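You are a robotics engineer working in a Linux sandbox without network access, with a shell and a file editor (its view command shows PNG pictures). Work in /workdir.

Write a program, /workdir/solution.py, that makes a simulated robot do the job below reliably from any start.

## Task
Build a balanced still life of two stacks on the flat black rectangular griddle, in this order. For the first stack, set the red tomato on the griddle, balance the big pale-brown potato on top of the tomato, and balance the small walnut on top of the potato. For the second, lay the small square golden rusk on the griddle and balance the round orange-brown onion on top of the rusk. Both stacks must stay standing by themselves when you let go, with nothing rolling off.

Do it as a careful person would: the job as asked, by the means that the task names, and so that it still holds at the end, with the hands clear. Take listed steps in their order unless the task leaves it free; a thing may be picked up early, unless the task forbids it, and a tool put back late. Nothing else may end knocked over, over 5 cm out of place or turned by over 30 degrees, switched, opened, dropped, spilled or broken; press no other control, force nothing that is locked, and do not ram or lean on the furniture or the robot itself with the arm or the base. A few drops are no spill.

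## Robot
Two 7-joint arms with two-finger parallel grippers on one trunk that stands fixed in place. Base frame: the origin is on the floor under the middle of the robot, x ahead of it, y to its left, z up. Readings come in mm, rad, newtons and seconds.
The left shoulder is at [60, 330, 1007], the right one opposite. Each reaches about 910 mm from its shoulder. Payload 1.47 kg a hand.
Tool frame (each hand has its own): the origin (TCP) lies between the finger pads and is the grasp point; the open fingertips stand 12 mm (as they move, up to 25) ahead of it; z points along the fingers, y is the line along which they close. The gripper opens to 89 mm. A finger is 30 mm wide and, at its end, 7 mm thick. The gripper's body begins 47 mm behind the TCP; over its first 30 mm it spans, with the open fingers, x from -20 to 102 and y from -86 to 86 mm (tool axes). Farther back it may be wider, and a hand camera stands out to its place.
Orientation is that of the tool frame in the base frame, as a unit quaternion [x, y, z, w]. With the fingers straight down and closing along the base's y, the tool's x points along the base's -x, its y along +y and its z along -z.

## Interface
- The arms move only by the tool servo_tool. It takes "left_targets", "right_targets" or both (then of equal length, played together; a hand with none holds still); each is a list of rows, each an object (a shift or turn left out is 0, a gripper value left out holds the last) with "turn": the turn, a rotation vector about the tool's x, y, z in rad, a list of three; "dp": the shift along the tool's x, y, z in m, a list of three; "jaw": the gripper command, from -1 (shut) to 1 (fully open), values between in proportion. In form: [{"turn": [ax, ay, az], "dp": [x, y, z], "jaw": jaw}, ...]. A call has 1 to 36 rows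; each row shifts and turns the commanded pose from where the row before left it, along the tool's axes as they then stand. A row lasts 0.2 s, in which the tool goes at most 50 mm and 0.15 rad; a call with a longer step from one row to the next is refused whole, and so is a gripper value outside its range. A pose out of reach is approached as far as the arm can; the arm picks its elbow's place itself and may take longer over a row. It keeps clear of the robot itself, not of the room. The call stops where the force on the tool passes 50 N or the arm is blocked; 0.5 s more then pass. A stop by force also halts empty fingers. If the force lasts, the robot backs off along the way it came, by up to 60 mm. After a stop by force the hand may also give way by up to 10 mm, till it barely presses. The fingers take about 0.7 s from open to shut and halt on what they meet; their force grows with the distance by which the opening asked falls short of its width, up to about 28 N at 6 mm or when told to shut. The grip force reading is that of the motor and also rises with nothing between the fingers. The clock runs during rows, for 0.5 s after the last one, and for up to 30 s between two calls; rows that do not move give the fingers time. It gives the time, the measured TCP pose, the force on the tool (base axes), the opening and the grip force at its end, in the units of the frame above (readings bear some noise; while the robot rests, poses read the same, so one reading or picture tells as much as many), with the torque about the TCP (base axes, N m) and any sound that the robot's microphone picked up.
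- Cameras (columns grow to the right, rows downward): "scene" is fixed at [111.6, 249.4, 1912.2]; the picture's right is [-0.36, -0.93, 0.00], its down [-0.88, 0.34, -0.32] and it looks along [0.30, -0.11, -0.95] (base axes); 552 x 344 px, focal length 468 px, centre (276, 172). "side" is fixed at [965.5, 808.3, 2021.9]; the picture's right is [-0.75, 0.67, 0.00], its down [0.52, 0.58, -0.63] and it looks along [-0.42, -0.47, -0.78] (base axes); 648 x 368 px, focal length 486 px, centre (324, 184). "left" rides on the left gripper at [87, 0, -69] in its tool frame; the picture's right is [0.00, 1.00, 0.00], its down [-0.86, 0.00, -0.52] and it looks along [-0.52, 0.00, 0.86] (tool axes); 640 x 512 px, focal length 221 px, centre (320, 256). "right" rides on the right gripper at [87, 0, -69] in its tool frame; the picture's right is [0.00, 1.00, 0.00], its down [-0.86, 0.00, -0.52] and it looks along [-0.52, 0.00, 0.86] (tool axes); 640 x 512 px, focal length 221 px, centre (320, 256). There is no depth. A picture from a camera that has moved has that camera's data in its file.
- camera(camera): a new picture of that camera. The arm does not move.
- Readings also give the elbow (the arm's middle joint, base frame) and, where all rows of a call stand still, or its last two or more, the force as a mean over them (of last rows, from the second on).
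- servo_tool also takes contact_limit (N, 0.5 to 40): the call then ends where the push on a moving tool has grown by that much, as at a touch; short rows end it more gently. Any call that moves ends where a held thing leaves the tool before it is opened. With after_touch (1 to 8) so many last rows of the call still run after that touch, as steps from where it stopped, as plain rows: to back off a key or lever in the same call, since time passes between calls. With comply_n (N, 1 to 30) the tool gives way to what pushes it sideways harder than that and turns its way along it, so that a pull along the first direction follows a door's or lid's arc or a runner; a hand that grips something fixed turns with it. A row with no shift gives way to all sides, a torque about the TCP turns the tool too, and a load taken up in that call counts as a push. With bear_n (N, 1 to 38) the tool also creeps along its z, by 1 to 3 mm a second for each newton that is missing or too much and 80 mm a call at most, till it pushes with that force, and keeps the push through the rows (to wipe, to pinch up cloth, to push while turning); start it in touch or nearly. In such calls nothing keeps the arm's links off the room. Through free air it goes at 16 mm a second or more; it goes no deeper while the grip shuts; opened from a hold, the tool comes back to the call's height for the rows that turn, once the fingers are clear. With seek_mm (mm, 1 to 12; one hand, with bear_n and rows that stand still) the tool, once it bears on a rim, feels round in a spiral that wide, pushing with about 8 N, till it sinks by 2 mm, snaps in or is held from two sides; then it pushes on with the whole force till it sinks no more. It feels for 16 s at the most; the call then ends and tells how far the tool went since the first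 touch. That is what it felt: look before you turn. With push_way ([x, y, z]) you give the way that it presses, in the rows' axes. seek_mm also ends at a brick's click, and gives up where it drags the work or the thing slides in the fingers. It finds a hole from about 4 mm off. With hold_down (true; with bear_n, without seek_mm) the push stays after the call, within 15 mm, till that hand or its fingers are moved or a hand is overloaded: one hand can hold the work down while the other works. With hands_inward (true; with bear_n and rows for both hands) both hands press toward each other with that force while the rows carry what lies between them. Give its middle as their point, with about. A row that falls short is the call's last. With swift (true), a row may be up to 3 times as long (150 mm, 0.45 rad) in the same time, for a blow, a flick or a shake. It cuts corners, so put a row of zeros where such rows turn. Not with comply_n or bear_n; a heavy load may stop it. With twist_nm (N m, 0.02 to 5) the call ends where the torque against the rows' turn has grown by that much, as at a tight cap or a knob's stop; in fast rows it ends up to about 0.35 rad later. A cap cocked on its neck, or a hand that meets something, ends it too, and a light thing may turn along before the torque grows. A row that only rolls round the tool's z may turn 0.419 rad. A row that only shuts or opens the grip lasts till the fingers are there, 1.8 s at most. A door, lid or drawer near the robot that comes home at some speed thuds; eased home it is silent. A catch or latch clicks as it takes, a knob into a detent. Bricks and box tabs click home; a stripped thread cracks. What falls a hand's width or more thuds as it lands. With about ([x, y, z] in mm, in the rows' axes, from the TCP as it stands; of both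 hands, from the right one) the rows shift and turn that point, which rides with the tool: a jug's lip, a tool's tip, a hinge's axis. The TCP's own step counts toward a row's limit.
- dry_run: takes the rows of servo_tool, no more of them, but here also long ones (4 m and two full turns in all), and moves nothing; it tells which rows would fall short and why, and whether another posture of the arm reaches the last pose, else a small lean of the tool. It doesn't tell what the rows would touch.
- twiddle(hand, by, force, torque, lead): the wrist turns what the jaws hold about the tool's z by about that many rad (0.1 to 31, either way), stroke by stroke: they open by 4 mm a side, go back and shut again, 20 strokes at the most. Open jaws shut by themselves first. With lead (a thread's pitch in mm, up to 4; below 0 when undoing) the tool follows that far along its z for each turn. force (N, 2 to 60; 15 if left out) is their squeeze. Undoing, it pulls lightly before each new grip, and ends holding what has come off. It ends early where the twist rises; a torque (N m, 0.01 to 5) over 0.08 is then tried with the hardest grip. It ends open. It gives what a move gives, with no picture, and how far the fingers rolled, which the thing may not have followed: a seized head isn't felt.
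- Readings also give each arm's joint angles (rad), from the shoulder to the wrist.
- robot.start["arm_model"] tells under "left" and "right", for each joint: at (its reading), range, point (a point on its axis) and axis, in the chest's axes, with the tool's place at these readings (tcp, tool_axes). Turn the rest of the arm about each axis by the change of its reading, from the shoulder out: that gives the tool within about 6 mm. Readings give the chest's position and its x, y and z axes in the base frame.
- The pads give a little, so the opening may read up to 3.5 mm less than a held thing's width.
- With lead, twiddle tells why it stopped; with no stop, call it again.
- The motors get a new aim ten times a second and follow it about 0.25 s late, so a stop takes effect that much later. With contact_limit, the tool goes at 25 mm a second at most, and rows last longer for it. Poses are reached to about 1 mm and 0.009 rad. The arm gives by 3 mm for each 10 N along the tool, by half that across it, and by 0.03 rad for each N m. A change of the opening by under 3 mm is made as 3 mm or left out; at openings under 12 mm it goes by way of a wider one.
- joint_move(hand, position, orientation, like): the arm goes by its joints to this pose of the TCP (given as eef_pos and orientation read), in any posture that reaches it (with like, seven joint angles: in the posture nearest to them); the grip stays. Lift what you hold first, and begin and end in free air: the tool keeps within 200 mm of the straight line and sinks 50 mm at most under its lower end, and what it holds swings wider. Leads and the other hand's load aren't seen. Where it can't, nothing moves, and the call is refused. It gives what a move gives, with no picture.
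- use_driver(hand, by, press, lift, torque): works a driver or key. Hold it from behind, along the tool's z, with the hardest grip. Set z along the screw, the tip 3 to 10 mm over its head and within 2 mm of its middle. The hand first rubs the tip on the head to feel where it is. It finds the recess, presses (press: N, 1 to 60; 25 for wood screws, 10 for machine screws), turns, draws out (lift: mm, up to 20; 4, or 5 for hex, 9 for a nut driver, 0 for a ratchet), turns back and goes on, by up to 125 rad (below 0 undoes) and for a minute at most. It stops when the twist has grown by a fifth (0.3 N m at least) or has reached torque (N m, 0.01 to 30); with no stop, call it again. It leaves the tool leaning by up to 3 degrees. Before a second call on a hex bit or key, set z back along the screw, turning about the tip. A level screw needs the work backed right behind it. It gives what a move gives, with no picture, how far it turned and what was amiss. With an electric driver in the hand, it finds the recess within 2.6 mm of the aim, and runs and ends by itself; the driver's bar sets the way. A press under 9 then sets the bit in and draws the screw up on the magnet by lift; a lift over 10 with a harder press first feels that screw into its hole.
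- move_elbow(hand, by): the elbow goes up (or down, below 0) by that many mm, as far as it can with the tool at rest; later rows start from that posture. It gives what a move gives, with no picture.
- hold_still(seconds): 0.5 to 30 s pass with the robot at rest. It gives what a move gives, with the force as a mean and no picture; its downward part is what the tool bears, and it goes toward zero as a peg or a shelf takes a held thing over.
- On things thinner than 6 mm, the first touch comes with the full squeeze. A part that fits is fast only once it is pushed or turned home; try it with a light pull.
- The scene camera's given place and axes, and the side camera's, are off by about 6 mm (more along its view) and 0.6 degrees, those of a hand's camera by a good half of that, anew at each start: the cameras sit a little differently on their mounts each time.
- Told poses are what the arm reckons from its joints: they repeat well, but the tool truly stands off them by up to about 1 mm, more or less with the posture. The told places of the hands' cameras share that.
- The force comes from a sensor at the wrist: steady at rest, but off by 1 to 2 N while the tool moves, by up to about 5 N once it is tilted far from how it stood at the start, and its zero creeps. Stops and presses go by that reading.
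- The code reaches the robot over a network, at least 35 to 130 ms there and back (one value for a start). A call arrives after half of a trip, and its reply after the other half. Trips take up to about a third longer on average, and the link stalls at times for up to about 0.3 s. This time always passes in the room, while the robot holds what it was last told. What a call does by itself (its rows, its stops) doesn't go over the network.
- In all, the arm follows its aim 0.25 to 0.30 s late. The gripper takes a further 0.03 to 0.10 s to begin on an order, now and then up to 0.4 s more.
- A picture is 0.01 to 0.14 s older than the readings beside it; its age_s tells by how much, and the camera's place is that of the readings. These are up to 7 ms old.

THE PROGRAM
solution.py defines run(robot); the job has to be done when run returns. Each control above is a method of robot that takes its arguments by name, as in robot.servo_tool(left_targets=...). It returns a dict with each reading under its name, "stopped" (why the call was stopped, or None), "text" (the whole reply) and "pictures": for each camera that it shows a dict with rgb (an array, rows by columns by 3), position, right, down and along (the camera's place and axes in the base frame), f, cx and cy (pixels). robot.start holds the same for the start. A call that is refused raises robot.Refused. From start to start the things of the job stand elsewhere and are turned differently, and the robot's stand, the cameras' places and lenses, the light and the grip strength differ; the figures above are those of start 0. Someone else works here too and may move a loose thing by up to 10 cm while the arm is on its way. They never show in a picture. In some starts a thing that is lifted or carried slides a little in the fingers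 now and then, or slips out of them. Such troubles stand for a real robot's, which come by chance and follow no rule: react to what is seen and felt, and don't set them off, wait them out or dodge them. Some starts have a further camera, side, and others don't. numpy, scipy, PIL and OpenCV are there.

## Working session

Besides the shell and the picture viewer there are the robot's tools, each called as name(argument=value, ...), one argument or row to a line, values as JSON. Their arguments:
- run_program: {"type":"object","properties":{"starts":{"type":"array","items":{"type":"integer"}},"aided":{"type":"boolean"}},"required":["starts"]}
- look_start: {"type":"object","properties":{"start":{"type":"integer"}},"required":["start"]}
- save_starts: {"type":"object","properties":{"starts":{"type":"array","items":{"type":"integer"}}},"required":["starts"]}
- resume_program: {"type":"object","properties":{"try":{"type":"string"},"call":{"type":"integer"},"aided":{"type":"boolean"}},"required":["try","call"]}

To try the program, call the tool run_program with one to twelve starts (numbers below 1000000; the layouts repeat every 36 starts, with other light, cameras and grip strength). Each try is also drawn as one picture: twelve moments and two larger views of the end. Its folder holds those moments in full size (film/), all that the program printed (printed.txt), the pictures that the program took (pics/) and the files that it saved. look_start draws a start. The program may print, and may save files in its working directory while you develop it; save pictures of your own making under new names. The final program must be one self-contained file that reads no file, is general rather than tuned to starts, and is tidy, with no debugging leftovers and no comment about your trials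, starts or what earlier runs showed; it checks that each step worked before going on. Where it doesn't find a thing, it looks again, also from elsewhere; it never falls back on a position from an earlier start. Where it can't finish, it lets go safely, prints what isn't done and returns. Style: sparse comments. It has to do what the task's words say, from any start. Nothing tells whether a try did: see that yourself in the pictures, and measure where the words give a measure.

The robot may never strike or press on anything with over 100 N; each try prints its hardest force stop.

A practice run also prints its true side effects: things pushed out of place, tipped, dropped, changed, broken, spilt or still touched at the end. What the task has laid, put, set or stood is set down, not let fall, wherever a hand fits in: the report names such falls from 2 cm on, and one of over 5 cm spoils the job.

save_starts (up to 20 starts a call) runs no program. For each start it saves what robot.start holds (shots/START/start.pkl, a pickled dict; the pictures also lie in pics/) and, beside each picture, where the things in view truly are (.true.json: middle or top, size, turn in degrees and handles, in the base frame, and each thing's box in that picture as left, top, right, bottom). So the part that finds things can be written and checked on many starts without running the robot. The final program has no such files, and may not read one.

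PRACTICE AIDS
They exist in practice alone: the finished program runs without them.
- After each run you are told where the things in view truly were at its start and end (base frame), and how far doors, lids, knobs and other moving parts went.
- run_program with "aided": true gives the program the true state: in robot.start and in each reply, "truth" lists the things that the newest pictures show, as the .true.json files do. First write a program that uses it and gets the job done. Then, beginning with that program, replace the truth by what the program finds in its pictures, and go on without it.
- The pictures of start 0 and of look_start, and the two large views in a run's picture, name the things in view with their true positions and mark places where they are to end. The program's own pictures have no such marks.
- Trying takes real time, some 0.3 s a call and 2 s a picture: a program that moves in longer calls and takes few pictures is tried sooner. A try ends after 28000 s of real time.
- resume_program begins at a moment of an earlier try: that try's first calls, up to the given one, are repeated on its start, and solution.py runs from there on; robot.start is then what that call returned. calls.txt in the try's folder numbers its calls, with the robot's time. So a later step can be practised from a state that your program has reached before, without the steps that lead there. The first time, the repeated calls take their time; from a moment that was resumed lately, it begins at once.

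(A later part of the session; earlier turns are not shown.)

```bash
cd /workdir/dev; cat src/g_room.py; cat drv.py; cat rl.py; cat sub.py build.sh
```

```text
# ---------------------------------------------------------------- the counter and what stands on it

def depth_points(view, others, floor):
    """Points that this view and its neighbours agree on, by a sweep of level planes."""
    def pinhole(camera):
        return np.c_[camera.f * np.eye(3, 2), np.r_[camera.centre, 1]] @ camera.frame.rot.T

    def mean(image):
        return cv2.blur(image, (7, 7))

    own, seen = cv2.split(view.shades()[::2, ::2])
    own_mean = mean(own)
    own_spread = mean(own * own) - own_mean ** 2
    eye, to_ray = view.camera.frame.pos, np.linalg.inv(pinhole(view.camera)) @ np.diag([2, 2, 1])
    drops = 1 / np.linspace(1 / (eye[2] - floor + 900), 1 / (eye[2] - floor - 230), 90)
    scores = np.zeros((len(drops), *own.shape), np.float32)
    neighbours = [(pinhole(other.camera), other.camera.frame.pos, other.shades()) for other in others]
    for score, drop in zip(scores, drops):
        count = np.zeros_like(own)
        for to_pixel, other_eye, shades in neighbours:
            warp = to_pixel @ (drop * np.eye(3) - np.outer(eye - other_eye, UP)) @ to_ray
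            shade, shown = cv2.split(cv2.warpPerspective(
                shades, warp, own.shape[::-1], flags=cv2.INTER_LINEAR | cv2.WARP_INVERSE_MAP))
            shade_mean, shown = mean(shade), mean(shown) > 0.999
            spread = own_spread + mean(shade * shade) - shade_mean ** 2
            likeness = 2 * (mean(shade * own) - shade_mean * own_mean) / (spread + 2e-4)
            score += shown * np.maximum(likeness / (1 + 4 * (shade_mean - own_mean) ** 2), 0) ** 2
            count += shown
        score /= np.maximum(count, 2.5)
    best, top = scores.argmax(0), scores.max(0)
    scores[abs(np.arange(len(drops))[:, None, None] - best) <= 4] = 0
    rows, columns = np.nonzero((top > 0.5) & (scores.max(0) < 0.8 * top) & (mean(seen) > 0.999))
    rays = view.camera.rays(2 * np.c_[columns, rows])
    steep = rays[:, 2] < -0.35
    return eye + rays[steep] * (drops[best[rows, columns]][steep] / -rays[steep, 2])[:, None]


def tall_points(views, floor, ignored, cell=7.0):
    """Columns for everything that stands higher than the griddle, where two views bear it out."""
    corner, count = np.mean([view.eye[:2] for view in views], axis=0) - 100 * cell, 200
    heights = np.zeros((len(views), count, count))
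    for height, view in zip(heights, views):
        others = sorted(views, key=lambda other: np.linalg.norm(other.eye - view.eye))
        points = depth_points(view, others[1:5], floor)
        cells = ((points[:, :2] - corner) // cell).astype(int)
        inside = ((cells >= 0) & (cells < count)).all(1)
        np.maximum.at(height, tuple(cells[inside].T), points[inside, 2] - floor)
    height = np.sort(heights, axis=0)[-2]
    tops = np.dstack([corner + (np.indices(height.shape).transpose(1, 2, 0) + 0.5) * cell, floor + height])
    tall = height > 42
    tall[tall] = ~ignored(tops[tall])
    labels, _ = ndimage.label(tall, np.ones((3, 3)))
    tall &= np.bincount(labels.ravel())[labels] > 5

    # Plain surfaces give no depth, so gaps between tall points count as nearly as tall.
    radius = np.hypot(*np.mgrid[-18:19, -18:19]) * cell
    gaps = ndimage.binary_closing(tall, radius[10:-10, 10:-10] < 58) & ~tall
    tops[gaps, 2] = floor + ndimage.grey_dilation(height * tall, structure=-0.45 * radius)[gaps]
    solid = tall | gaps
    walls = solid & ~ndimage.binary_erosion(solid, iterations=4)
    columns = (tops[walls][::2, None] - np.arange(18, 240, 18)[:, None] * UP).reshape(-1, 3)
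    return np.vstack([tops[solid], columns[columns[:, 2] > floor + 10]])


def ridge_map(views, plane):
    """Per point of a level grid, how much brighter it is than its neighbours, and how many views show it."""
    ridges, count = np.zeros((2, *plane.shape[:2]), np.float32)
    for view in views:
        pixels = view.camera.project(plane).astype(np.float32)
        shade, shown = cv2.split(cv2.remap(view.shades(), pixels, None, cv2.INTER_LINEAR))
        shown = cv2.erode(shown, np.ones((5, 5))) > 0.999
        ridge = -cv2.Laplacian(cv2.GaussianBlur(shade, (0, 0), 0.7), cv2.CV_32F, ksize=3)
        ridges += shown * ridge / (abs(ridge) + 0.1)
        count += shown
    return ridges / (count + 0.5), count


def find_griddle(views, floor, middle, cell=2.0, span=460):
    """Fits the rim, a thin bright line on all four sides; gives the griddle's frame, or None."""
    steps = (np.arange(span) - span / 2) * cell
    x, y = np.meshgrid(middle[0] + steps, middle[1] + steps)
    ridges, _ = ridge_map(views, np.dstack([x, y, np.full_like(x, floor + GRIDDLE[2])]))
    half = np.round((GRIDDLE[:2] / 2 - 2) / cell).astype(int)
    best, found = 0.3, None
    for angle in np.radians(np.arange(0, 180, 0.5)):
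        rot = yawed(angle)[:2, :2]
        warp = np.c_[rot, (np.eye(2) - rot) @ [span / 2, span / 2]]
        own = cv2.warpAffine(ridges, warp, (span, span), flags=cv2.INTER_LINEAR | cv2.WARP_INVERSE_MAP)
        ends = cv2.dilate(cv2.blur(own, (1, 2 * half[1] - 7)), np.ones((1, 3)))
        sides = cv2.dilate(cv2.blur(own, (2 * half[0] - 7, 1)), np.ones((3, 1)))
        score = np.prod([np.maximum(np.roll(edge, sign * by, axis), 0) for sign in (1, -1)
                         for edge, by, axis in ((ends, half[0], 1), (sides, half[1], 0))], axis=0)
        score = cv2.blur(score, (3, 3))
        if score.max() ** 0.25 > best:
            row, column = np.unravel_index(score.argmax(), score.shape)
            best = score.max() ** 0.25
            found = Frame(np.r_[middle[:2] + rot @ steps[[column, row]], floor], yawed(angle))
    return found


def rim_shows(view, griddle):
    """Whether the rim lies where it is expected, as far as this view shows it."""
    x, y = np.meshgrid(np.arange(-220.0, 221, 2), np.arange(-110.0, 111, 2))
    ridges, count = ridge_map([view], griddle.to_outer(np.dstack([x, y, np.full_like(x, GRIDDLE[2])])))
    for quarter in range(4):
        strip, shown = (np.rot90(image, quarter)[4:9, 10:-10] for image in (ridges, count))
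        shown = shown.all(0)
        if shown.sum() > 45 and strip[:, shown].mean(1).max() < 0.1:
            return False
    return True


@dataclass
class Load:
    thing: Thing
    grip: Frame            # the thing's frame in the tool's
    underside: np.ndarray
    gap: float
    track: Track = None


class Room:
    """What is known of the counter, and how close the arm comes to it."""

    def __init__(self, arm, floor):
        self.arm, self.floor = arm, floor
        self.griddle, self.tall, self.tracks = None, np.zeros((0, 3)), {}

    def food_or_robot(self, points):
        shoulder = self.arm.shoulder
        known = np.hypot(points[:, 0] - shoulder[0], abs(points[:, 1]) - abs(shoulder[1])) < 130
        for thing, track in self.tracks.items():
            known |= thing.distance(track.frame.to_inner(points)) < 24
        return known

    def on_griddle(self, place, margin=0.0):
        return bool(self.griddle) and (abs(self.griddle.to_inner(place)[:2]) < GRIDDLE[:2] / 2 - margin).all()

    def ground(self, place):
        return self.floor + GRIDDLE_FLOOR * self.on_griddle(place)

    def obstacles(self, *but):
        points = [self.tall] + [track.skin for thing, track in self.tracks.items() if thing not in but]
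        if self.griddle:
            corners = np.array([[1, 1, 2], [-1, 1, 2], [-1, -1, 2], [1, -1, 2]]) * GRIDDLE / 2
            rim = np.vstack([np.linspace(a, b, 70) for a, b in zip(corners, np.roll(corners, 1, axis=0))])
            points += [self.griddle.to_outer(rim * [1, 1, share]) for share in (1.0, 0.5)]
        return np.vstack(points)

    def clearance(self, tool, gap, points, load=None):
        """Least distance from the hand and the arm to the points; a load's counts double."""
        boxes = hand_boxes(gap)
        local = tool.to_inner(points)
        local = local[(abs(local - [30, 0, -115]) < [120, 130, 215]).all(1)]
        outside = np.maximum(boxes[:, 0] - local[:, None], local[:, None] - boxes[:, 1])
        distances = [np.linalg.norm(np.maximum(outside, 0), axis=2) + np.minimum(outside.max(2), 0)]
        distances.append(tool.to_outer(box_corners(boxes[6:]))[..., 2] - self.floor - GRIDDLE_FLOOR)
        if load:
            near = local[np.linalg.norm(local - load.grip.pos, axis=1) < 70]
            distances.append(2 * load.thing.distance(load.grip.to_inner(near)))
        wrist = self.arm.wrist(tool)
        joints = [self.arm.shoulder, self.arm.elbow(wrist), wrist, tool.moved(z=-247).pos]
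        high = points[points[:, 2] > self.floor + 90]
        for a, b in zip(joints, joints[1:]):
            share = np.clip((high - a) @ (b - a) / ((b - a) @ (b - a)), 0, 1)
            distances.append(np.linalg.norm(high - a - share[:, None] * (b - a), axis=1) - 65)
        return min(d.min(initial=40.0) for d in distances)



# ======== practice driver (logging only)
import pickle, time, traceback
np.set_printoptions(precision=1, suppress=True, linewidth=200)
_NAMES=dict(tomato='tomato',potato='potato',walnut='walnut',rusk='hard rusk',onion='onion')
_TR={}; _PICS=[]; _J=[None]; _LOG=open('log.txt','w'); _T0=time.time()
def _log(*a):
    j=_J[0]; print('%4.0f %4.0f'%(time.time()-_T0, j.arm.reply['clock'] if j and j.arm else 0),*a,file=_LOG,flush=True)
def _look(self):
    r=self.robot.camera(camera=self.side); p=dict(r['pictures'][self.side])
    for t in r.get('truth') or []: _TR[t['name']]=t
    p.update(J=self.reading('joint angles'),held=_J[0].load and _J[0].load.thing.name,pos=self.tool.pos,R=self.tool.rot,gap=self.gap,truth=r.get('truth'),side=self.side,tag=traceback.extract_stack()[-2].name,lens=self.lens_error.copy())
    v=View(p,self); v.n=len(_PICS); p.pop('rgb'); _PICS.append(p); return v
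Arm.look=_look
def _err(thing,F):
    t=_TR.get(_NAMES[thing.name])
    if not t: return 'at %s yaw %d tilt %d'%(F.pos,np.degrees(F.yaw),np.degrees(F.tilt))
    return 'at %s err %s dyaw %d tilt %d/%d'%(F.pos.round(),F.pos-t['centre'],np.degrees(wrap(F.yaw-np.radians(t['yaw']))),np.degrees(F.tilt),t['tilt'])
def _wrap(cls,name,after):
    f=getattr(cls,name)
    def g(self,*a,**k):
        try: r=f(self,*a,**k)
        except Setback as e: _log(name,'SETBACK',e); raise
        m=after(self,r,*a,**k)
        if m: _log(name,m)
        return r
    setattr(cls,name,g)
def _trk(j,t):
    k=j.room.tracks.get(t); return '%s none'%t.name if k is None else '%s %s n%d e%.2f'%(t.name,_err(t,k.frame),len(k.outlines),k.error)
def _sv(j,r):
    pickle.dump(dict(tall=j.room.tall,truth=dict(_TR),griddle=j.room.griddle and (j.room.griddle.pos,j.room.griddle.rot)),open('room.pkl','wb'))
    g=_TR.get('iron griddle'); G=j.room.griddle
    return 'griddle %s\n   '%(G and (G.pos-(g['centre'] if g else 0),round(np.degrees(G.yaw),1)),)+'\n   '.join(_trk(j,t) for t in j.things)
_wrap(Job,'first_look',lambda j,r:'%s floor %.1f %s'%(j.arm.side,j.room.floor,j.stretch.ravel()))
_wrap(Job,'settle_levels',lambda j,r:'floor %.1f lens %s'%(j.room.floor,j.arm.lens_error*[1,1,1,1e3,1e3,1e3,10]))
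_wrap(Job,'survey',_sv)
_wrap(Job,'study',lambda j,r,t,F:'#%d %s %s'%(len(_PICS)-1,r,_trk(j,t)))
_wrap(Job,'confirm',lambda j,r,t,v:'#%d %s %s'%(v.n,r,_trk(j,t)))
_wrap(Job,'weigh_up',lambda j,r,v:'#%d slid %s %s e%.2f sh %s grip %s F%.1f gap %.1f'%(v.n,r,_err(j.load.thing,v.tool@j.load.grip),j.load.track.error,' '.join('%.2f'%o.share for o in j.load.track.outlines),j.load.grip.pos,j.arm.reading('gripper_force'),j.arm.gap))
_wrap(Job,'touch_down',lambda j,r,g:'%s off %s F %s'%(r,j.arm.tool.pos-g.pos,(np.array(_FS),_FS.clear())[0]))
_wrap(Job,'refind_griddle',lambda j,r:'%s'%j.room.griddle.pos)
_wrap(Job,'release',lambda j,r:'done')
_wrap(Job,'travel',lambda j,r,*a:None)
def _rel(t):
    a,b=_TR.get(_NAMES[t.name]),t.base and _TR.get(_NAMES[t.base.name])
    if not (a and b): return ''
    return 'REL %s %s yaw %d tilt %d/%d'%(t.name,yawed(-np.radians(b['yaw']))@(np.array(a['centre'])-b['centre']),np.degrees(wrap(np.radians(a['yaw']-b['yaw']))),a['tilt'],b['tilt'])
_wrap(Job,'step',lambda j,r,t:'%s stands %s %s'%(t.name,j.stands(t),_rel(t)))
_release=Job.release
def _r(j): _log('before',_rel(j.load.thing)); _release(j)
Job.release=_r
_wrap(Planner,'grasp',lambda p,r,t,flat,b:r and '%s spin %d tilt %d spare %d flat %s'%(t.name,np.degrees(p.arm.split(Frame(p.room.tracks[t].frame.pos,r[0]))[1]),np.degrees(np.arcsin(r[0][2,0])),r[1],flat[0]))
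_wrap(Planner,'route',lambda p,r,g,gap,load:len(r)>1 and 'via z %d -> %s'%(r[0].pos[2],g.pos.round()))
_wrap(Arm,'move',lambda a,r,g,*x,**k:(not r) and 'FAIL %s lean %s spin %.1f off %s J %s | %s'%(g.pos.round(),a.split(g)[0],a.split(g)[1],a.tool.pos-g.pos,a.reading('joint angles'),[l for l in a.reply['text'].split('\n') if not l.startswith(('left_','right_','chest','clock'))]))
_FS=[]
_sink=Arm.sink
def _s(self,by): f=_sink(self,by); _FS.append(f); return f
Arm.sink=_s
_wrap(Arm,'set_gap',lambda a,r,g,*x:'%.1f -> %.1f F %.1f'%(g,a.gap,a.reading('gripper_force')))
_init=Job.__init__
def _i(self,robot): _init(self,robot); _J[0]=self
Job.__init__=_i
_run=run
def run(robot):
    try: _run(robot)
    finally: import resource; _log('end MB',resource.getrusage(0).ru_maxrss//1024); pickle.dump(_PICS,open('pics.pkl','wb'))
"load a logged run"
from common import *
from prog import *
import os,re
np.set_printoptions(precision=2,suppress=True,linewidth=200)
NAMES=dict(tomato='tomato',potato='potato',walnut='walnut',rusk='hard rusk',onion='onion')
class FA:
    def __init__(s): s.lens_error=np.zeros(7)
class Run:
    def __init__(s,d):
        s.d=d='/workdir/runs/'+d; s.P=pickle.load(open(d+'/pics.pkl','rb')); s.fa=FA(); s.fa.lens_error=s.P[-1]['lens']
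        s.F=[f for f in sorted(glob.glob(d+'/pics/*.png')) if re.search('(left|right).png',f) and not os.path.basename(f).startswith('000')]
        assert len(s.F)==len(s.P),(len(s.F),len(s.P))
    def view(s,n):
        p=dict(s.P[n]); p['rgb']=cv2.imread(s.F[n])[...,::-1]; s.fa.tool=Frame(p['pos'],p['R']); s.fa.gap=p['gap']; return View(p,s.fa)
    def truth(s,n,name):
        for k in range(n,-1,-1):
            for t in s.P[k]['truth'] or []:
                if t['name']==NAMES.get(name,name): return Frame(np.array(t['centre']),yawed(np.radians(t['yaw'])))
TH={t.name:t for t in make_things()}
def overlay(view,o,track,n=240):
    v=o.camera; c=v.project(track.frame.pos); r=np.abs(v.project(track.body)-c).max()*1.3; k=n/2/r
    M=np.array([[k,0,n/2-k*c[0]],[0,k,n/2-k*c[1]]]); im=cv2.warpAffine(np.clip(view.balanced()*1.3,0,255).astype(np.uint8),M,(n,n),flags=cv2.INTER_CUBIC)
    cv2.polylines(im,[cv2.convexHull((((v.project(track.body)-c)*k+n/2)*16).astype(np.int32))],True,(0,128,255),1,cv2.LINE_AA,4)
    for q in (v.centre+v.f*o.rays[:,:2]/o.rays[:,2:]-c)*k+n/2: cv2.circle(im,(int(round(q[0])),int(round(q[1]))),0,(0,255,0),-1)
    return im
def sub(p,*pairs):
    s=open(p).read()
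    for a,b in pairs:
        assert a in s,(p,a)
        s=s.replace(a,b)
    open(p,'w').write(s)
cd /workdir/dev; cat src/*.py > prog.py; cat prog.py $1 > ../solution.py
```

```bash
cd /workdir/runs; ls | tail -20; cut -c1-210 016_start4/log.txt | grep -v route | head -90
```

```text
014_start0
015_start0
015_start1
015_start15
015_start2
015_start21
015_start25
015_start29
015_start3
015_start4
015_start5
015_start8
015_start9
016_start0
016_start15
016_start2
016_start21
016_start25
016_start4
016_start8
  18    6 first_look left floor 887.0 [319.7 207.2 887.  792.5 365.2 887. ]
  68   39 settle_levels floor 879.2 lens [-0.9 -3.4  1.4 -0.9  3.7 -3.5  1.9]
 151   82 settle_levels floor 889.7 lens [ 0.8  2.2 -3.7 -3.1  2.4 -3.9  1.1]
 152   82 survey griddle (array([ -1.9,  -1.8, -11.3]), np.float64(0.0))
   tomato at [307. 192. 911.] err [-0.8 -0.1  0.5] dyaw 0 tilt 0/7 n16 e1.58
   potato at [329. 120. 914.] err [-0.1 -0.7  0.3] dyaw 0 tilt 0/0 n13 e0.90
   walnut at [319. 310. 905.] err [ 0.  -0.  -0.1] dyaw 1 tilt 0/0 n16 e0.94
   rusk at [748. 361. 901.] err [ 0.3 -0.9 -1.3] dyaw 179 tilt 0/0 n10 e1.23
   onion at [840. 370. 919.] err [-0.8 -1.7 -1.4] dyaw 0 tilt 2/16 n8 e0.83
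 173   97 study #24 True tomato at [307. 192. 912.] err [-0.9 -0.3  0.9] dyaw 0 tilt 0/7 n3 e1.35
 173   97 grasp tomato spin -68 tilt 0 spare 16 flat [488.1 208.2 893.7]
 178  100 confirm #25 True tomato at [307. 192. 912.] err [-0.9 -0.5  0.9] dyaw 0 tilt 0/7 n4 e1.49
 182  103 confirm #26 True tomato at [307. 191. 912.] err [-1.  -0.6  0.9] dyaw 0 tilt 1/7 n5 e1.43
 185  106 confirm #27 True tomato at [307. 191. 912.] err [-1.1 -0.7  1. ] dyaw 0 tilt 1/7 n6 e1.49
 189  108 set_gap 44.3 -> 46.1 F 3.5
 192  110 set_gap 49.4 -> 49.7 F 0.0
 195  111 set_gap 43.1 -> 45.7 F 6.1
 199  113 weigh_up #28 slid False at [306. 191. 941.] err [-0.5 -1.2  0.8] dyaw 0 tilt 3/7 e1.43 sh 0.49 grip [-0.3  0.6 14.6] F6.2 gap 45.7
 218  121 weigh_up #29 slid False at [444. 172. 950.] err [ 0.4 -0.   0.6] dyaw 0 tilt 0/11 e1.40 sh 0.49 0.38 grip [-0.5  0.4 14.7] F5.5 gap 45.7
 222  123 weigh_up #30 slid False at [487. 206. 920.] err [-0.1 -0.6 -0.7] dyaw 0 tilt 1/11 e1.89 sh 0.49 0.55 grip [-0.9  0.5 15.7] F5.2 gap 45.7
 239  132 touch_down True off [-1.1  0.   0.1] F [-0.7 -0.7 -0.6 -0.5 -0.5  1.7]
 240  132 weigh_up #31 slid False at [487. 206. 915.] err [ 0.2 -1.  -1.3] dyaw 0 tilt 2/11 e1.74 sh 0.55 0.56 grip [-1.1  0.5 16.1] F5.8 gap 45.7
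 240  132 before 
 251  140 release done
 268  150 study #34 True tomato at [487. 205. 917.] err [ 0.7 -0.9  1.6] dyaw 0 tilt 0/7 n3 e2.20
 268  150 step tomato stands True 
 293  166 study #37 True potato at [329. 120. 914.] err [ 0.1 -0.6  0.4] dyaw 0 tilt 1/0 n3 e1.06
 293  166 grasp potato spin 46 tilt 0 spare 16 flat [487.  207.4 938.1]
 303  174 confirm #38 True potato at [329. 120. 914.] err [ 0.1 -0.7  0.4] dyaw 0 tilt 1/0 n4 e1.07
 307  176 confirm #39 True potato at [329. 120. 914.] err [ 0.1 -0.7  0.3] dyaw 0 tilt 1/0 n5 e1.03
 311  179 confirm #40 True potato at [329. 120. 914.] err [ 0.1 -0.7  0.3] dyaw 0 tilt 0/0 n6 e1.03
 315  181 set_gap 55.2 -> 57.2 F 18.2
 318  183 weigh_up #41 slid False at [329. 120. 945.] err [-0.2 -0.1  0.7] dyaw 0 tilt 1/0 e0.60 sh 0.58 grip [1.5 0.3 5.2] F18.0 gap 57.2
 328  188 move FAIL [ 522.  253. 1003.] lean [-0.1  0.   0. ] spin -2.0 off [-77.2 -52.7  -5.1] J [ 0.8 -0.3 -0.4  2.2 -0.   1.2 -0.9] | ["left joints allow a turn about the tool's z of: [2.269, -4.014]", 'stop
 328  188 travel SETBACK the arm did not get there (stopped in row 15 (left hand): the held thing left the tool; the commanded pose is now the measured one)
 328  188 step SETBACK the arm did not get there (stopped in row 15 (left hand): the held thing left the tool; the commanded pose is now the measured one)
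 364  213 study #45 True potato at [449. 160. 919.] err [-0.2 -0.1  0.5] dyaw 0 tilt 0/0 n3 e1.13
 365  213 grasp potato spin 104 tilt 0 spare 16 flat [487.  207.4 938.1]
 378  223 confirm #46 True potato at [449. 160. 919.] err [-0.2 -0.2  0.6] dyaw 0 tilt 0/0 n4 e1.10
 382  225 confirm #47 True potato at [449. 160. 919.] err [-0.2 -0.2  0.6] dyaw 0 tilt 0/0 n5 e1.01
 385  228 confirm #48 True potato at [449. 160. 919.] err [-0.2 -0.2  0.7] dyaw 0 tilt 0/0 n6 e1.00
 390  231 set_gap 54.9 -> 58.7 F 17.2
 394  232 weigh_up #49 slid False at [449. 160. 948.] err [-0.3 -0.2  0.2] dyaw 0 tilt 0/0 e1.08 sh 0.60 grip [ 0.4 -0.1  6.1] F17.2 gap 58.7
 400  236 weigh_up #50 slid False at [441. 181. 998.] err [-1.  -1.1  0.8] dyaw 1 tilt 7/5 e2.04 sh 0.60 0.62 grip [ 1.2 -0.3  6.1] F15.7 gap 57.2
 400  236 confirm #50 True tomato at [487. 205. 917.] err [ 0.1 -0.7  1.9] dyaw 1 tilt 0/7 n4 e2.30
 404  237 weigh_up #51 slid False at [489. 208. 969.] err [-1.  -0.7  0.2] dyaw 0 tilt 7/5 e1.18 sh 0.62 0.40 grip [ 1.8 -0.3  6.3] F16.1 gap 57.2
 424  249 touch_down True off [ 0.4  0.4 -1.9] F [-1.8 -1.8 -1.7 -1.6 -1.6 -1.6 -1.6 -0.8]
 425  249 weigh_up #52 slid False at [489. 208. 961.] err [-0.9 -1.3  0.2] dyaw 0 tilt 7/5 e1.15 sh 0.62 0.39 grip [ 1.9 -0.5  6.3] F16.4 gap 57.2
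 425  249 before REL potato [-4.1  1.2 46. ] yaw -33 tilt 5/7
 433  256 release done
 451  269 study #55 True potato at [492. 209. 961.] err [-0.5  0.2  0.5] dyaw 0 tilt 10/9 n3 e1.16
 451  269 step potato stands True REL potato [-5.1  2.8 45. ] yaw -31 tilt 9/7
 471  282 study #58 True walnut at [319. 310. 905.] err [ 0.3  0.1 -0.3] dyaw 0 tilt 0/0 n3 e1.06
 472  282 grasp walnut spin -106 tilt 0 spare 16 flat [491.7 210.4 982.3]
 488  294 confirm #59 True walnut at [319. 310. 905.] err [ 0.3  0.1 -0.3] dyaw 0 tilt 0/0 n4 e1.18
 492  296 confirm #60 True walnut at [319. 310. 905.] err [ 0.3  0.1 -0.3] dyaw 0 tilt 0/0 n5 e1.45
 495  299 confirm #61 True walnut at [319. 310. 905.] err [ 0.3  0.1 -0.3] dyaw 0 tilt 0/0 n6 e1.21
 499  302 set_gap 31.3 -> 34.9 F 18.0
 503  303 weigh_up #62 slid False at [320. 310. 934.] err [-0.2 -0.2 -0.6] dyaw 0 tilt 1/0 e0.86 sh 0.57 grip [ 0.4  0.2 14.5] F17.9 gap 34.9
 513  308 weigh_up #63 slid False at [ 449.  242. 1033.] err [-0.3 -0.5  0.3] dyaw -2 tilt 3/4 e1.16 sh 0.57 0.60 grip [ 0.8  0.4 13.8] F17.3 gap 34.6
 513  308 confirm #63 True potato at [491. 209. 961.] err [-0.6  0.1  0.5] dyaw 0 tilt 10/9 n4 e1.02
 517  310 weigh_up #64 slid False at [ 493.  210. 1004.] err [-0.3 -0.5  0.2] dyaw -2 tilt 2/4 e1.26 sh 0.60 0.27 grip [ 0.9  0.2 13.2] F17.1 gap 34.6
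 538  321 touch_down True off [ 0.8  0.3 -0.3] F [-0.4 -0.4 -0.3 -0.4 -0.4  0.4  1.2]
 539  321 weigh_up #65 slid False at [493. 211. 997.] err [-0.5 -0.5  0.2] dyaw 0 tilt 2/4 e1.54 sh 0.60 0.28 grip [ 0.9  0.1 13.2] F17.2 gap 34.6
 539  321 before REL walnut [-1.8 -1.3 37. ] yaw -131 tilt 4/9
 548  328 release done
 566  340 study #68 True walnut at [489. 213. 997.] err [-0.6 -0.3  0.1] dyaw -1 tilt 1/9 n3 e1.20
 566  340 step walnut stands True REL walnut [-0.1 -4.5 37. ] yaw -126 tilt 9/9
 588  355 study #71 True rusk at [748. 362. 902.] err [-0.4 -0.4  0.2] dyaw 179 tilt 0/0 n3 e0.61
 589  355 grasp rusk spin 27 tilt 14 spare 16 flat [658.1 208.2 893.7]
 597  362 confirm #72 True rusk at [748. 362. 902.] err [-0.3 -0.4  0.1] dyaw 179 tilt 0/0 n4 e0.63
 601  364 confirm #73 True rusk at [748. 362. 902.] err [-0.3 -0.4 -0. ] dyaw 179 tilt 0/0 n5 e0.63
 604  367 confirm #74 True rusk at [748. 362. 902.] err [-0.2 -0.4 -0.2] dyaw 179 tilt 0/0 n6 e0.67
 609  370 set_gap 41.4 -> 44.6 F 17.4
 613  372 weigh_up #75 slid False at [749. 361. 932.] err [ 0.1 -0.9  0.1] dyaw 179 tilt 2/0 e0.28 sh 0.75 grip [-0.5  0.2 20.5] F15.3 gap 44.6
 627  379 weigh_up #76 slid False at [606. 194. 941.] err [ 0.3 -0.4  0.7] dyaw 179 tilt 1/2 e0.27 sh 0.75 0.75 grip [-0.6  0.  21. ] F15.9 gap 44.6
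 631  381 weigh_up #77 slid False at [659. 208. 913.] err [-0.2  0.2  0.5] dyaw -179 tilt 0/4 e0.23 sh 0.75 0.75 grip [-0.6  0.  21. ] F15.6 gap 44.6
 643  387 touch_down True off [ 1.1 -0.1  2.4] F [-0.3 -0.2 -0.3  1. ]
 644  387 weigh_up #78 slid False at [659. 208. 908.] err [ 0.2 -0.8  0.6] dyaw -179 tilt 0/4 e0.28 sh 0.75 0.75 grip [-0.9 -0.2 21.5] F15.8 gap 44.6
 644  387 before 
 653  395 release done
 665  404 study #81 True rusk at [658. 208. 906.] err [-0.6 -1.   0.1] dyaw -179 tilt 0/0 n3 e0.71
 665  404 step rusk stands True 
 684  416 study #84 True onion at [840. 371. 919.] err [-0.8 -1.3 -1.3] dyaw 1 tilt 2/16 n3 e1.20
 684  416 grasp onion spin 27 tilt 42 spare 16 flat [658.4 208.  918.1]
 688  420 confirm #85 True onion at [840. 371. 919.] err [-0.6 -1.2 -1.3] dyaw 0 tilt 2/16 n4 e1.05
 692  422 confirm #86 True onion at [840. 371. 919.] err [-0.6 -1.  -1.3] dyaw 0 tilt 2/16 n5 e1.08
 696  424 confirm #87 True onion at [840. 371. 919.] err [-0.6 -1.1 -1.2] dyaw 0 tilt 2/16 n6 e1.09
 700  427 set_gap 61.5 -> 67.0 F 14.9
 704  429 weigh_up #88 slid False at [842. 369. 950.] err [-0.1 -0.6 -0.2] dyaw 0 tilt 1/16 e1.15 sh 0.67 grip [4.  1.1 4.1] F15.0 gap 67.0
```

```bash
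cd /workdir/runs; for s in 2 25; do echo == $s; cut -c1-190 016_start$s/log.txt | grep -n -A14 'grasp potato' | grep -v route| head -48; done
```

```text
== 2
36: 277  159 grasp potato spin 74 tilt 0 spare 16 flat [487.4 288.1 937.8]
37- 282  162 confirm #40 True potato at [319. 187. 914.] err [ 0.1 -0.7  0.4] dyaw 0 tilt 2/0 n4 e1.46
38- 286  165 confirm #41 True potato at [319. 187. 914.] err [ 0.1 -0.7  0.3] dyaw 0 tilt 2/0 n5 e1.38
39- 290  167 confirm #42 True potato at [319. 187. 914.] err [ 0.1 -0.7  0.2] dyaw 0 tilt 2/0 n6 e1.37
40- 294  170 set_gap 55.2 -> 59.2 F 17.4
41- 298  172 weigh_up #43 slid False at [319. 186. 944.] err [-0.1 -1.6 -1. ] dyaw 0 tilt 1/0 e0.55 sh 0.44 grip [-0.8  0.   5.2] F17.5 gap 59.2
42- 301  173 move FAIL [ 438.  262. 1003.] lean [ 0.1 -0.1  0. ] spin 0.7 off [-18.8 -12.2  -9.2] J [-0.5 -0.5  0.7  2.3  0.2  1.2  0.6] | ["left joints allow a turn about the tool's z of: [4.0
43- 301  173 travel SETBACK the arm did not get there (stopped in row 5 (left hand): the held thing left the tool; the commanded pose is now the measured one)
44- 301  173 step SETBACK the arm did not get there (stopped in row 5 (left hand): the held thing left the tool; the commanded pose is now the measured one)
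47- 327  191 study #47 True potato at [310. 184. 914.] err [-0.5 -0.8  0.3] dyaw 0 tilt 0/0 n3 e1.55
48: 327  191 grasp potato spin 112 tilt 0 spare 16 flat [487.4 288.1 937.8]
49- 341  202 confirm #48 True potato at [310. 184. 914.] err [-0.5 -0.8  0.3] dyaw 0 tilt 0/0 n4 e1.63
50- 344  204 confirm #49 True potato at [311. 184. 914.] err [-0.5 -0.7  0.3] dyaw 0 tilt 0/0 n5 e1.43
51- 348  207 confirm #50 True potato at [310. 184. 914.] err [-0.5 -0.7  0.3] dyaw 0 tilt 0/0 n6 e1.40
52- 352  209 set_gap 54.9 -> 58.8 F 18.5
53- 356  211 weigh_up #51 slid False at [310. 184. 944.] err [ 0.4 -0.6 -0. ] dyaw 0 tilt 1/0 e0.72 sh 0.45 grip [-0.8  0.2  5.3] F18.8 gap 58.8
54- 362  214 weigh_up #52 slid True at [437. 260. 997.] err [0.5 0.1 0.2] dyaw 0 tilt 5/4 e0.71 sh 0.41 grip [-2.3  1.1  5. ] F23.0 gap 56.0
55- 362  214 confirm #52 True tomato at [488. 291. 916.] err [-0.1 -0.4  1.5] dyaw -2 tilt 1/7 n4 e1.88
56- 365  215 weigh_up #53 slid False at [487. 289. 969.] err [ 0.7 -0.2  0.6] dyaw 0 tilt 7/6 e0.71 sh 0.41 grip [-2.3  1.1  5. ] F23.9 gap 56.0
57- 385  226 touch_down True off [ 0.   0.6 -1.2] F [-1.5 -1.5 -1.3 -1.2 -1.3 -0.8 -0.6]
58- 386  226 weigh_up #54 slid False at [487. 289. 962.] err [ 0.6 -0.6  0.5] dyaw 0 tilt 7/6 e0.71 sh 0.41 grip [-2.3  1.1  5. ] F23.2 gap 56.0
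59- 386  226 before REL potato [-1.8  1.3 46. ] yaw -31 tilt 6/7
60- 395  233 release done
61- 419  249 study #57 True potato at [484. 288. 960.] err [-0.2 -0.9  0.4] dyaw 0 tilt 10/9 n3 e1.47
62- 419  249 step potato stands True REL potato [-4.2  3.4 45. ] yaw -29 tilt 9/7
== 25
35: 270  155 grasp potato spin 56 tilt 0 spare 16 flat [440.1 176.7 940. ]
36- 279  162 confirm #38 True potato at [280.  90. 916.] err [ 0.5 -0.8  2.3] dyaw 0 tilt 0/0 n4 e1.04
37- 283  164 confirm #39 True potato at [279.  90. 916.] err [ 0.5 -0.8  2.3] dyaw 0 tilt 0/0 n5 e1.01
38- 287  167 confirm #40 True potato at [279.  90. 916.] err [ 0.4 -0.9  2.2] dyaw 0 tilt 0/0 n6 e0.88
39- 291  169 set_gap 55.2 -> 56.9 F 17.6
40- 294  171 move FAIL [280.  90. 952.] lean [0. 0. 0.] spin 1.0 off [ 0.7  0.4 -0.1] J [ 1.  -0.5 -0.1  2.5 -0.1  1.1  1. ] | ["left joints allow a turn about the tool's z of: [5.061, -2.793]"
41- 295  171 weigh_up #41 slid True at [256.  87. 927.] err [2.3 7.  5.3] dyaw -52 tilt 32/33 e3.52 sh 0.51 grip [-24.5  -0.7  24.2] F17.7 gap 58.8
43- 308  178 weigh_up #42 slid False at [ 472.  225. 1000.] err [ 2.6 -7.7  4.8] dyaw -44 tilt 7/49 e2.83 sh 0.51 0.55 grip [-25.6  -0.9  25. ] F18.9 gap 58.8
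44- 308  178 confirm #42 True tomato at [439. 174. 918.] err [ 0.4 -1.4  3.4] dyaw 4 tilt 0/7 n4 e2.09
45- 311  179 weigh_up #43 slid False at [441. 176. 973.] err [ 2.7 -7.7  4.9] dyaw -43 tilt 8/53 e3.09 sh 0.55 0.49 grip [-25.7  -1.   24.3] F18.3 gap 58.3
46- 318  182 touch_down True off [0.1 0.  5.6] F [0.7 1.8]
47- 318  182 weigh_up #44 slid False at [440. 175. 972.] err [ 2.  -9.8  4.7] dyaw -46 tilt 9/55 e3.49 sh 0.55 0.47 grip [-24.7  -1.3  22.5] F17.9 gap 58.3
48- 323  184 weigh_up #45 slid False at [441. 176. 972.] err [  2.  -10.9   4.9] dyaw -46 tilt 9/57 e3.61 sh 0.55 0.47 grip [-24.2  -1.4  22.2] F18.5 gap 58.3
49- 328  187 touch_down SETBACK the potato slipped out of the fingers
```

```bash
cd /workdir/runs; for s in 0 1 2 3 4 5 8 9 15 21 25 29; do echo == $s; cut -c1-170 015_start$s/log.txt | grep -A8 'grasp potato' | grep -E 'grasp|set_gap|weigh' | head -4; done; echo; for s in 0 8 15 21; do echo == 016 $s; cut -c1-170 016_start$s/log.txt | grep -A12 'grasp potato' | grep -E 'grasp|set_gap|weigh|FAIL|SETB' | head -8; done
```

```text
== 0
 361  178 grasp potato spin -52 tilt 0 spare 16 flat [425.5 146.7 938.3]
 385  192 set_gap 54.9 -> 58.4 F 17.4
 390  193 weigh_up #41 slid False at [263. 104. 944.] err [0.2 0.8 0.4] dyaw 0 tilt 1/0 e1.18 sh 0.47 grip [-0.4  0.1  6.3] F17.3 gap 58.4
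 400  197 weigh_up #42 slid False at [463. 185. 998.] err [-0.1  0.1  0.3] dyaw 0 tilt 8/7 e1.01 sh 0.47 0.44 grip [-0.5  0.1  6.3] F17.8 gap 58.4
== 1
 324  157 grasp potato spin -43 tilt 0 spare 16 flat [486.3 192.7 938.3]
 348  172 set_gap 55.0 -> 56.8 F 17.6
 354  173 weigh_up #41 slid False at [309. 103. 944.] err [ 0.3 -1.   1.2] dyaw 0 tilt 2/0 e0.52 sh 0.43 grip [-0.9  0.5  5.5] F17.4 gap 56.8
 368  178 weigh_up #42 slid False at [443. 159. 998.] err [1.2 0.2 1. ] dyaw 0 tilt 7/7 e0.70 sh 0.43 0.46 grip [-1.2  0.6  5.3] F17.4 gap 56.8
== 2
 355  174 grasp potato spin 75 tilt 0 spare 16 flat [487.7 289.5 938. ]
 376  185 set_gap 55.0 -> 58.8 F 17.3
 381  187 weigh_up #45 slid False at [319. 186. 943.] err [-0.6 -0.8 -0.6] dyaw -1 tilt 1/0 e0.57 sh 0.44 grip [-1.4  0.2  6.3] F17.0 gap 58.8
 386  189 weigh_up #46 slid False at [439. 263. 997.] err [-0.1 -0.2  0.3] dyaw 2 tilt 7/8 e1.21 sh 0.44 0.45 grip [-1.8  0.5  6.2] F18.6 gap 57.6
== 3
 311  156 grasp potato spin 46 tilt 0 spare 16 flat [436.1 177.1 939.3]
 331  167 set_gap 55.1 -> 58.4 F 18.0
 336  168 weigh_up #42 slid False at [279.  89. 945.] err [0.3 0.6 0.7] dyaw 0 tilt 0/0 e0.57 sh 0.51 grip [-2.3  0.3  5.8] F17.8 gap 58.4
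 342  171 weigh_up #43 slid False at [388. 151. 999.] err [-0.1 -0.   1.3] dyaw 0 tilt 8/8 e0.65 sh 0.51 0.52 grip [-2.3  0.2  6. ] F17.4 gap 58.4
== 4
 336  167 grasp potato spin 46 tilt 0 spare 16 flat [488.2 206.6 936.8]
 356  178 set_gap 55.2 -> 56.9 F 17.2
 361  180 weigh_up #43 slid False at [329. 119. 944.] err [0.4 0.2 0.1] dyaw 0 tilt 1/0 e0.44 sh 0.49 grip [-0.9  0.2  4.6] F17.7 gap 56.9
 379  187 weigh_up #44 slid False at [522. 250. 996.] err [-0.2 -0.6 -0.6] dyaw 0 tilt 8/7 e0.61 sh 0.49 0.50 grip [-0.3  0.5  4.4] F18.3 gap 56.9
== 5
 322  160 grasp potato spin -39 tilt 0 spare 16 flat [436.4 187.6 938.9]
 350  176 set_gap 55.0 -> 56.9 F 17.2
 355  178 weigh_up #41 slid False at [258. 112. 945.] err [ 0.5 -0.1  1. ] dyaw 0 tilt 1/0 e0.50 sh 0.44 grip [-0.4  0.6  5.9] F17.3 gap 56.9
 370  184 weigh_up #42 slid False at [392. 153. 999.] err [1.  0.4 1. ] dyaw 0 tilt 7/7 e0.52 sh 0.44 0.46 grip [-0.3  0.5  5.8] F17.3 gap 56.9
== 8
 365  178 grasp potato spin 0 tilt 0 spare 16 flat [430.4 235.4 937.1]
 386  191 set_gap 55.0 -> 57.0 F 17.4
 391  192 weigh_up #44 slid False at [266. 109. 944.] err [0.8 0.  0.4] dyaw 0 tilt 2/0 e0.54 sh 0.46 grip [0.8 0.3 5. ] F18.2 gap 57.0
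 400  195 weigh_up #45 slid False at [375. 229. 997.] err [ 0.8  0.5 -0.3] dyaw 0 tilt 8/8 e0.69 sh 0.46 0.47 grip [0.9 0.5 5.1] F17.6 gap 57.0
== 9
 352  181 grasp potato spin 55 tilt 0 spare 16 flat [438.8 189.5 939.1]
 376  192 set_gap 55.1 -> 57.2 F 18.4
2791  194 weigh_up #41 slid False at [279. 100. 945.] err [0.2 1.3 0.4] dyaw 0 tilt 1/0 e0.33 sh 0.38 grip [-0.4  0.   4.9] F17.9 gap 57.2
== 15
== 21
 330  159 grasp potato spin 60 tilt 0 spare 10 flat [439.6 234.  937.5]
 357  174 set_gap 73.8 -> 77.6 F 17.1
 361  175 weigh_up #41 slid False at [288. 143. 944.] err [-0.9  0.4 -0.5] dyaw -2 tilt 2/0 e0.66 sh 0.56 grip [ 0.8 -1.6  1.1] F17.5 gap 77.6
 368  178 weigh_up #42 slid False at [388. 246. 998.] err [-0.5  0.5 -0.5] dyaw -2 tilt 7/9 e0.78 sh 0.56 0.54 grip [ 1.  -1.5  1. ] F17.1 gap 77.6
== 25
 340  162 grasp potato spin 46 tilt 0 spare 16 flat [439.7 176.2 939.4]
 359  172 set_gap 55.1 -> 58.3 F 17.4
 363  174 weigh_up #43 slid False at [279.  91. 946.] err [-0.3 -0.1  1.9] dyaw 0 tilt 0/0 e0.41 sh 0.50 grip [-1.1 -0.2  6.1] F17.9 gap 58.3
 381  181 weigh_up #44 slid True at [ 482.  217. 1000.] err [ 0.6 -0.2  2.4] dyaw 0 tilt 7/7 e0.36 sh 0.43 grip [-2.8  0.2  5.1] F15.8 gap 57.1
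== 29
 292  151 grasp potato spin 17 tilt -34 spare 16 flat [ 510.  -106.8  937.1]
 324  166 set_gap 55.0 -> 56.8 F 17.3
 329  167 weigh_up #41 slid False at [344. -57. 944.] err [-1.7 -1.1 -0.3] dyaw -2 tilt 1/0 e0.83 sh 0.45 grip [-2.   0.3  8.1] F17.5 gap 56.8
 349  175 weigh_up #42 slid False at [513. -52. 995.] err [-0.7  0.8 -0.9] dyaw 0 tilt 7/8 e1.21 sh 0.45 0.48 grip [-1.9  0.7  7.7] F16.9 gap 56.8

== 016 0
 281  159 grasp potato spin 92 tilt 51 spare 16 flat [424.4 146.7 938.2]
 301  172 set_gap 64.5 -> 68.0 F 16.9
 306  174 weigh_up #41 slid False at [284. 132. 943.] err [0.4 0.  0.3] dyaw 0 tilt 0/0 e0.63 sh 0.56 grip [ 1.2 -0.7  8.3] F17.0 gap 68.0
 311  177 weigh_up #42 slid False at [368. 141. 997.] err [-0.1  0.5 -0. ] dyaw 0 tilt 9/9 e0.80 sh 0.56 0.35 grip [ 1.5 -0.7  8.5] F17.8 gap 68.0
 315  178 weigh_up #43 slid False at [423. 147. 967.] err [-0.4  0.5  0.5] dyaw 0 tilt 8/9 e0.65 sh 0.56 0.52 grip [ 1.4 -0.8  8.4] F17.3 gap 68.0
 334  189 weigh_up #44 slid False at [422. 147. 961.] err [ 0.1 -0.2 -0.1] dyaw 0 tilt 8/9 e0.60 sh 0.56 0.49 grip [ 1.5 -0.8  8.5] F16.7 gap 68.0
== 016 8
 295  167 grasp potato spin -5 tilt 0 spare 16 flat [439.3 238.1 937.2]
 317  181 set_gap 55.0 -> 57.3 F 18.3
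 321  183 weigh_up #41 slid False at [291. 138. 943.] err [ 0.8 -0.1 -0.8] dyaw 0 tilt 1/0 e0.51 sh 0.44 grip [-1.1 -0.1  5.8] F18.0 gap 57.3
 326  186 move FAIL [ 396.  203. 1003.] lean [ 0.1 -0.   0. ] spin 1.1 off [-22.9 -14.1 -11. ] J [ 0.4 -0.4  0.1  2.4 -0.1  1.2  0.9] | ["left joints allow a turn about t
 326  186 travel SETBACK the arm did not get there (stopped in row 12 (left hand): the held thing left the tool; the commanded pose is now the measured one)
 326  186 step SETBACK the arm did not get there (stopped in row 12 (left hand): the held thing left the tool; the commanded pose is now the measured one)
 355  203 step SETBACK there is no room to take the potato
== 016 15
 261  152 grasp potato spin 44 tilt 0 spare 16 flat [ 475.1 -143.7  938.3]
 278  163 set_gap 55.3 -> 57.2 F 17.5
 282  164 weigh_up #41 slid False at [ 274. -111.  944.] err [-0.3  0.1 -0.1] dyaw 0 tilt 1/0 e1.10 sh 0.45 grip [ 1.1 -0.1  6.8] F17.7 gap 57.2
 299  173 weigh_up #42 slid False at [480. -90. 998.] err [-0.4  0.7  0.1] dyaw 0 tilt 8/8 e1.05 sh 0.45 0.48 grip [1.2 0.2 6.6] F17.8 gap 57.2
 302  174 weigh_up #43 slid False at [ 474. -145.  970.] err [-0.5  0.9 -0.3] dyaw 0 tilt 8/8 e1.05 sh 0.45 0.48 grip [1.2 0.2 6.6] F17.4 gap 57.2
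 326  188 touch_down SETBACK the potato slipped out of the fingers
 326  188 step SETBACK the potato slipped out of the fingers
== 016 21
 284  157 grasp potato spin -55 tilt 0 spare 16 flat [438.5 233.6 937.7]
 302  169 set_gap 55.0 -> 58.3 F 18.6
 306  170 weigh_up #41 slid False at [274. 117. 943.] err [-0.2  0.1 -1.1] dyaw 0 tilt 1/0 e0.48 sh 0.47 grip [-1.8  0.1  5.8] F18.3 gap 58.3
 314  174 weigh_up #42 slid False at [479. 272. 997.] err [-0.5 -0.5 -0.2] dyaw 0 tilt 8/7 e0.52 sh 0.47 0.48 grip [-1.7 -0.1  5.4] F18.1 gap 58.3
 318  176 weigh_up #43 slid False at [438. 233. 968.] err [-0.1 -0.5 -0. ] dyaw 0 tilt 7/6 e0.44 sh 0.48 0.30 grip [-1.7 -0.1  5.4] F18.7 gap 58.3
 338  186 weigh_up #44 slid False at [438. 233. 961.] err [ 0.1 -0.4 -0.4] dyaw 0 tilt 7/7 e0.39 sh 0.48 0.33 grip [-1.9 -0.2  5.1] F18.3 gap 58.3
```

```bash
cd /workdir/runs; grep 'move FAIL' 016_start25/log.txt | head -3; grep 'move FAIL' 016_start2/log.txt | head; ls 016_start25 016_start25/film; head -5 016_start25/calls.txt | cut -c1-300
```

```text
 294  171 move FAIL [280.  90. 952.] lean [0. 0. 0.] spin 1.0 off [ 0.7  0.4 -0.1] J [ 1.  -0.5 -0.1  2.5 -0.1  1.1  1. ] | ["left joints allow a turn about the tool's z of: [5.061, -2.793]", 'stopped in row 5 (left hand): the held thing left the tool; the commanded pose is now the measured one']
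 301  173 move FAIL [ 438.  262. 1003.] lean [ 0.1 -0.1  0. ] spin 0.7 off [-18.8 -12.2  -9.2] J [-0.5 -0.5  0.7  2.3  0.2  1.2  0.6] | ["left joints allow a turn about the tool's z of: [4.014, -3.316]", 'stopped in row 5 (left hand): the held thing left the tool; the commanded pose is now the measured one']
 584  352 move FAIL [647. 288. 940.] lean [ 0.1 -0.6  0. ] spin 0.4 off [-0.9  0.4 -4.7] J [-0.1  0.1  0.1  2.2 -0.7  0.3  1. ] | ["left joints allow a turn about the tool's z of: [4.189, -2.094]"]
 624  368 move FAIL [646. 287. 939.] lean [ 0.2 -0.6  0. ] spin 0.3 off [ 0.4 -0.2 -4.5] J [-0.1  0.2  0.2  2.2 -0.8  0.3  1. ] | ["left joints allow a turn about the tool's z of: [4.189, -2.094]"]
 734  416 move FAIL [649. 282. 937.] lean [ 0.4 -0.4  0. ] spin 0.9 off [ 0.1  0.9 -4.3] J [-0.   0.3  0.2  2.  -0.8  0.8  1.6] | ["left joints allow a turn about the tool's z of: [4.712, -1.396]"]
 748  422 move FAIL [648. 283. 937.] lean [ 0.4 -0.4  0. ] spin 0.9 off [-0.4  0.4 -4.6] J [-0.   0.2  0.2  2.  -0.8  0.7  1.6] | ["left joints allow a turn about the tool's z of: [4.712, -1.396]"]
 792  442 move FAIL [652. 280. 938.] lean [ 0.5 -0.3  0. ] spin 1.1 off [-0.2  0.9 -3.9] J [ 0.   0.3  0.3  1.8 -0.8  1.   1.8] | ["left joints allow a turn about the tool's z of: [4.887, -1.222]"]
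 819  455 move FAIL [652. 280. 930.] lean [ 0.5 -0.3  0. ] spin 1.1 off [ 0.4 -0.5  4.8] J [ 0.   0.3  0.3  1.8 -0.8  1.   1.8] | ["left joints allow a turn about the tool's z of: [4.887, -1.222]"]
 832  460 move FAIL [653. 280. 938.] lean [ 0.5 -0.3  0. ] spin 1.1 off [ 0.5  0.4 -5.2] J [ 0.   0.3  0.3  1.8 -0.8  1.   1.8] | ["left joints allow a turn about the tool's z of: [4.887, -1.222]"]
 834  462 move FAIL [653. 280. 963.] lean [ 0.5 -0.3  0. ] spin 1.1 off [-1.4  0.1 -3.9] J [ 0.   0.3  0.3  1.8 -0.8  1.   1.7] | ["left joints allow a turn about the tool's z of: [4.887, -1.396]"]
 865  475 move FAIL [652. 280. 939.] lean [ 0.5 -0.3  0. ] spin 1.2 off [-0.9  0.3 -4. ] J [ 0.   0.3  0.3  1.8 -0.8  1.   1.8] | ["left joints allow a turn about the tool's z of: [4.887, -1.396]"]
016_start25:
calls.txt
film
film.png
log.txt
pics
pics.pkl
printed.txt
room.pkl
solution.py

016_start25/film:
00_0s.png
01_17s.png
02_35s.png
03_82s.png
04_104s.png
05_135s.png
06_164s.png
07_212s.png
08_255s.png
09_323s.png
10_384s.png
11_454s.png
1 1.0 s servo_tool
2 6.0 s joint_move
3 7.0 s servo_tool
4 12.0 s joint_move
5 12.1 s camera
```

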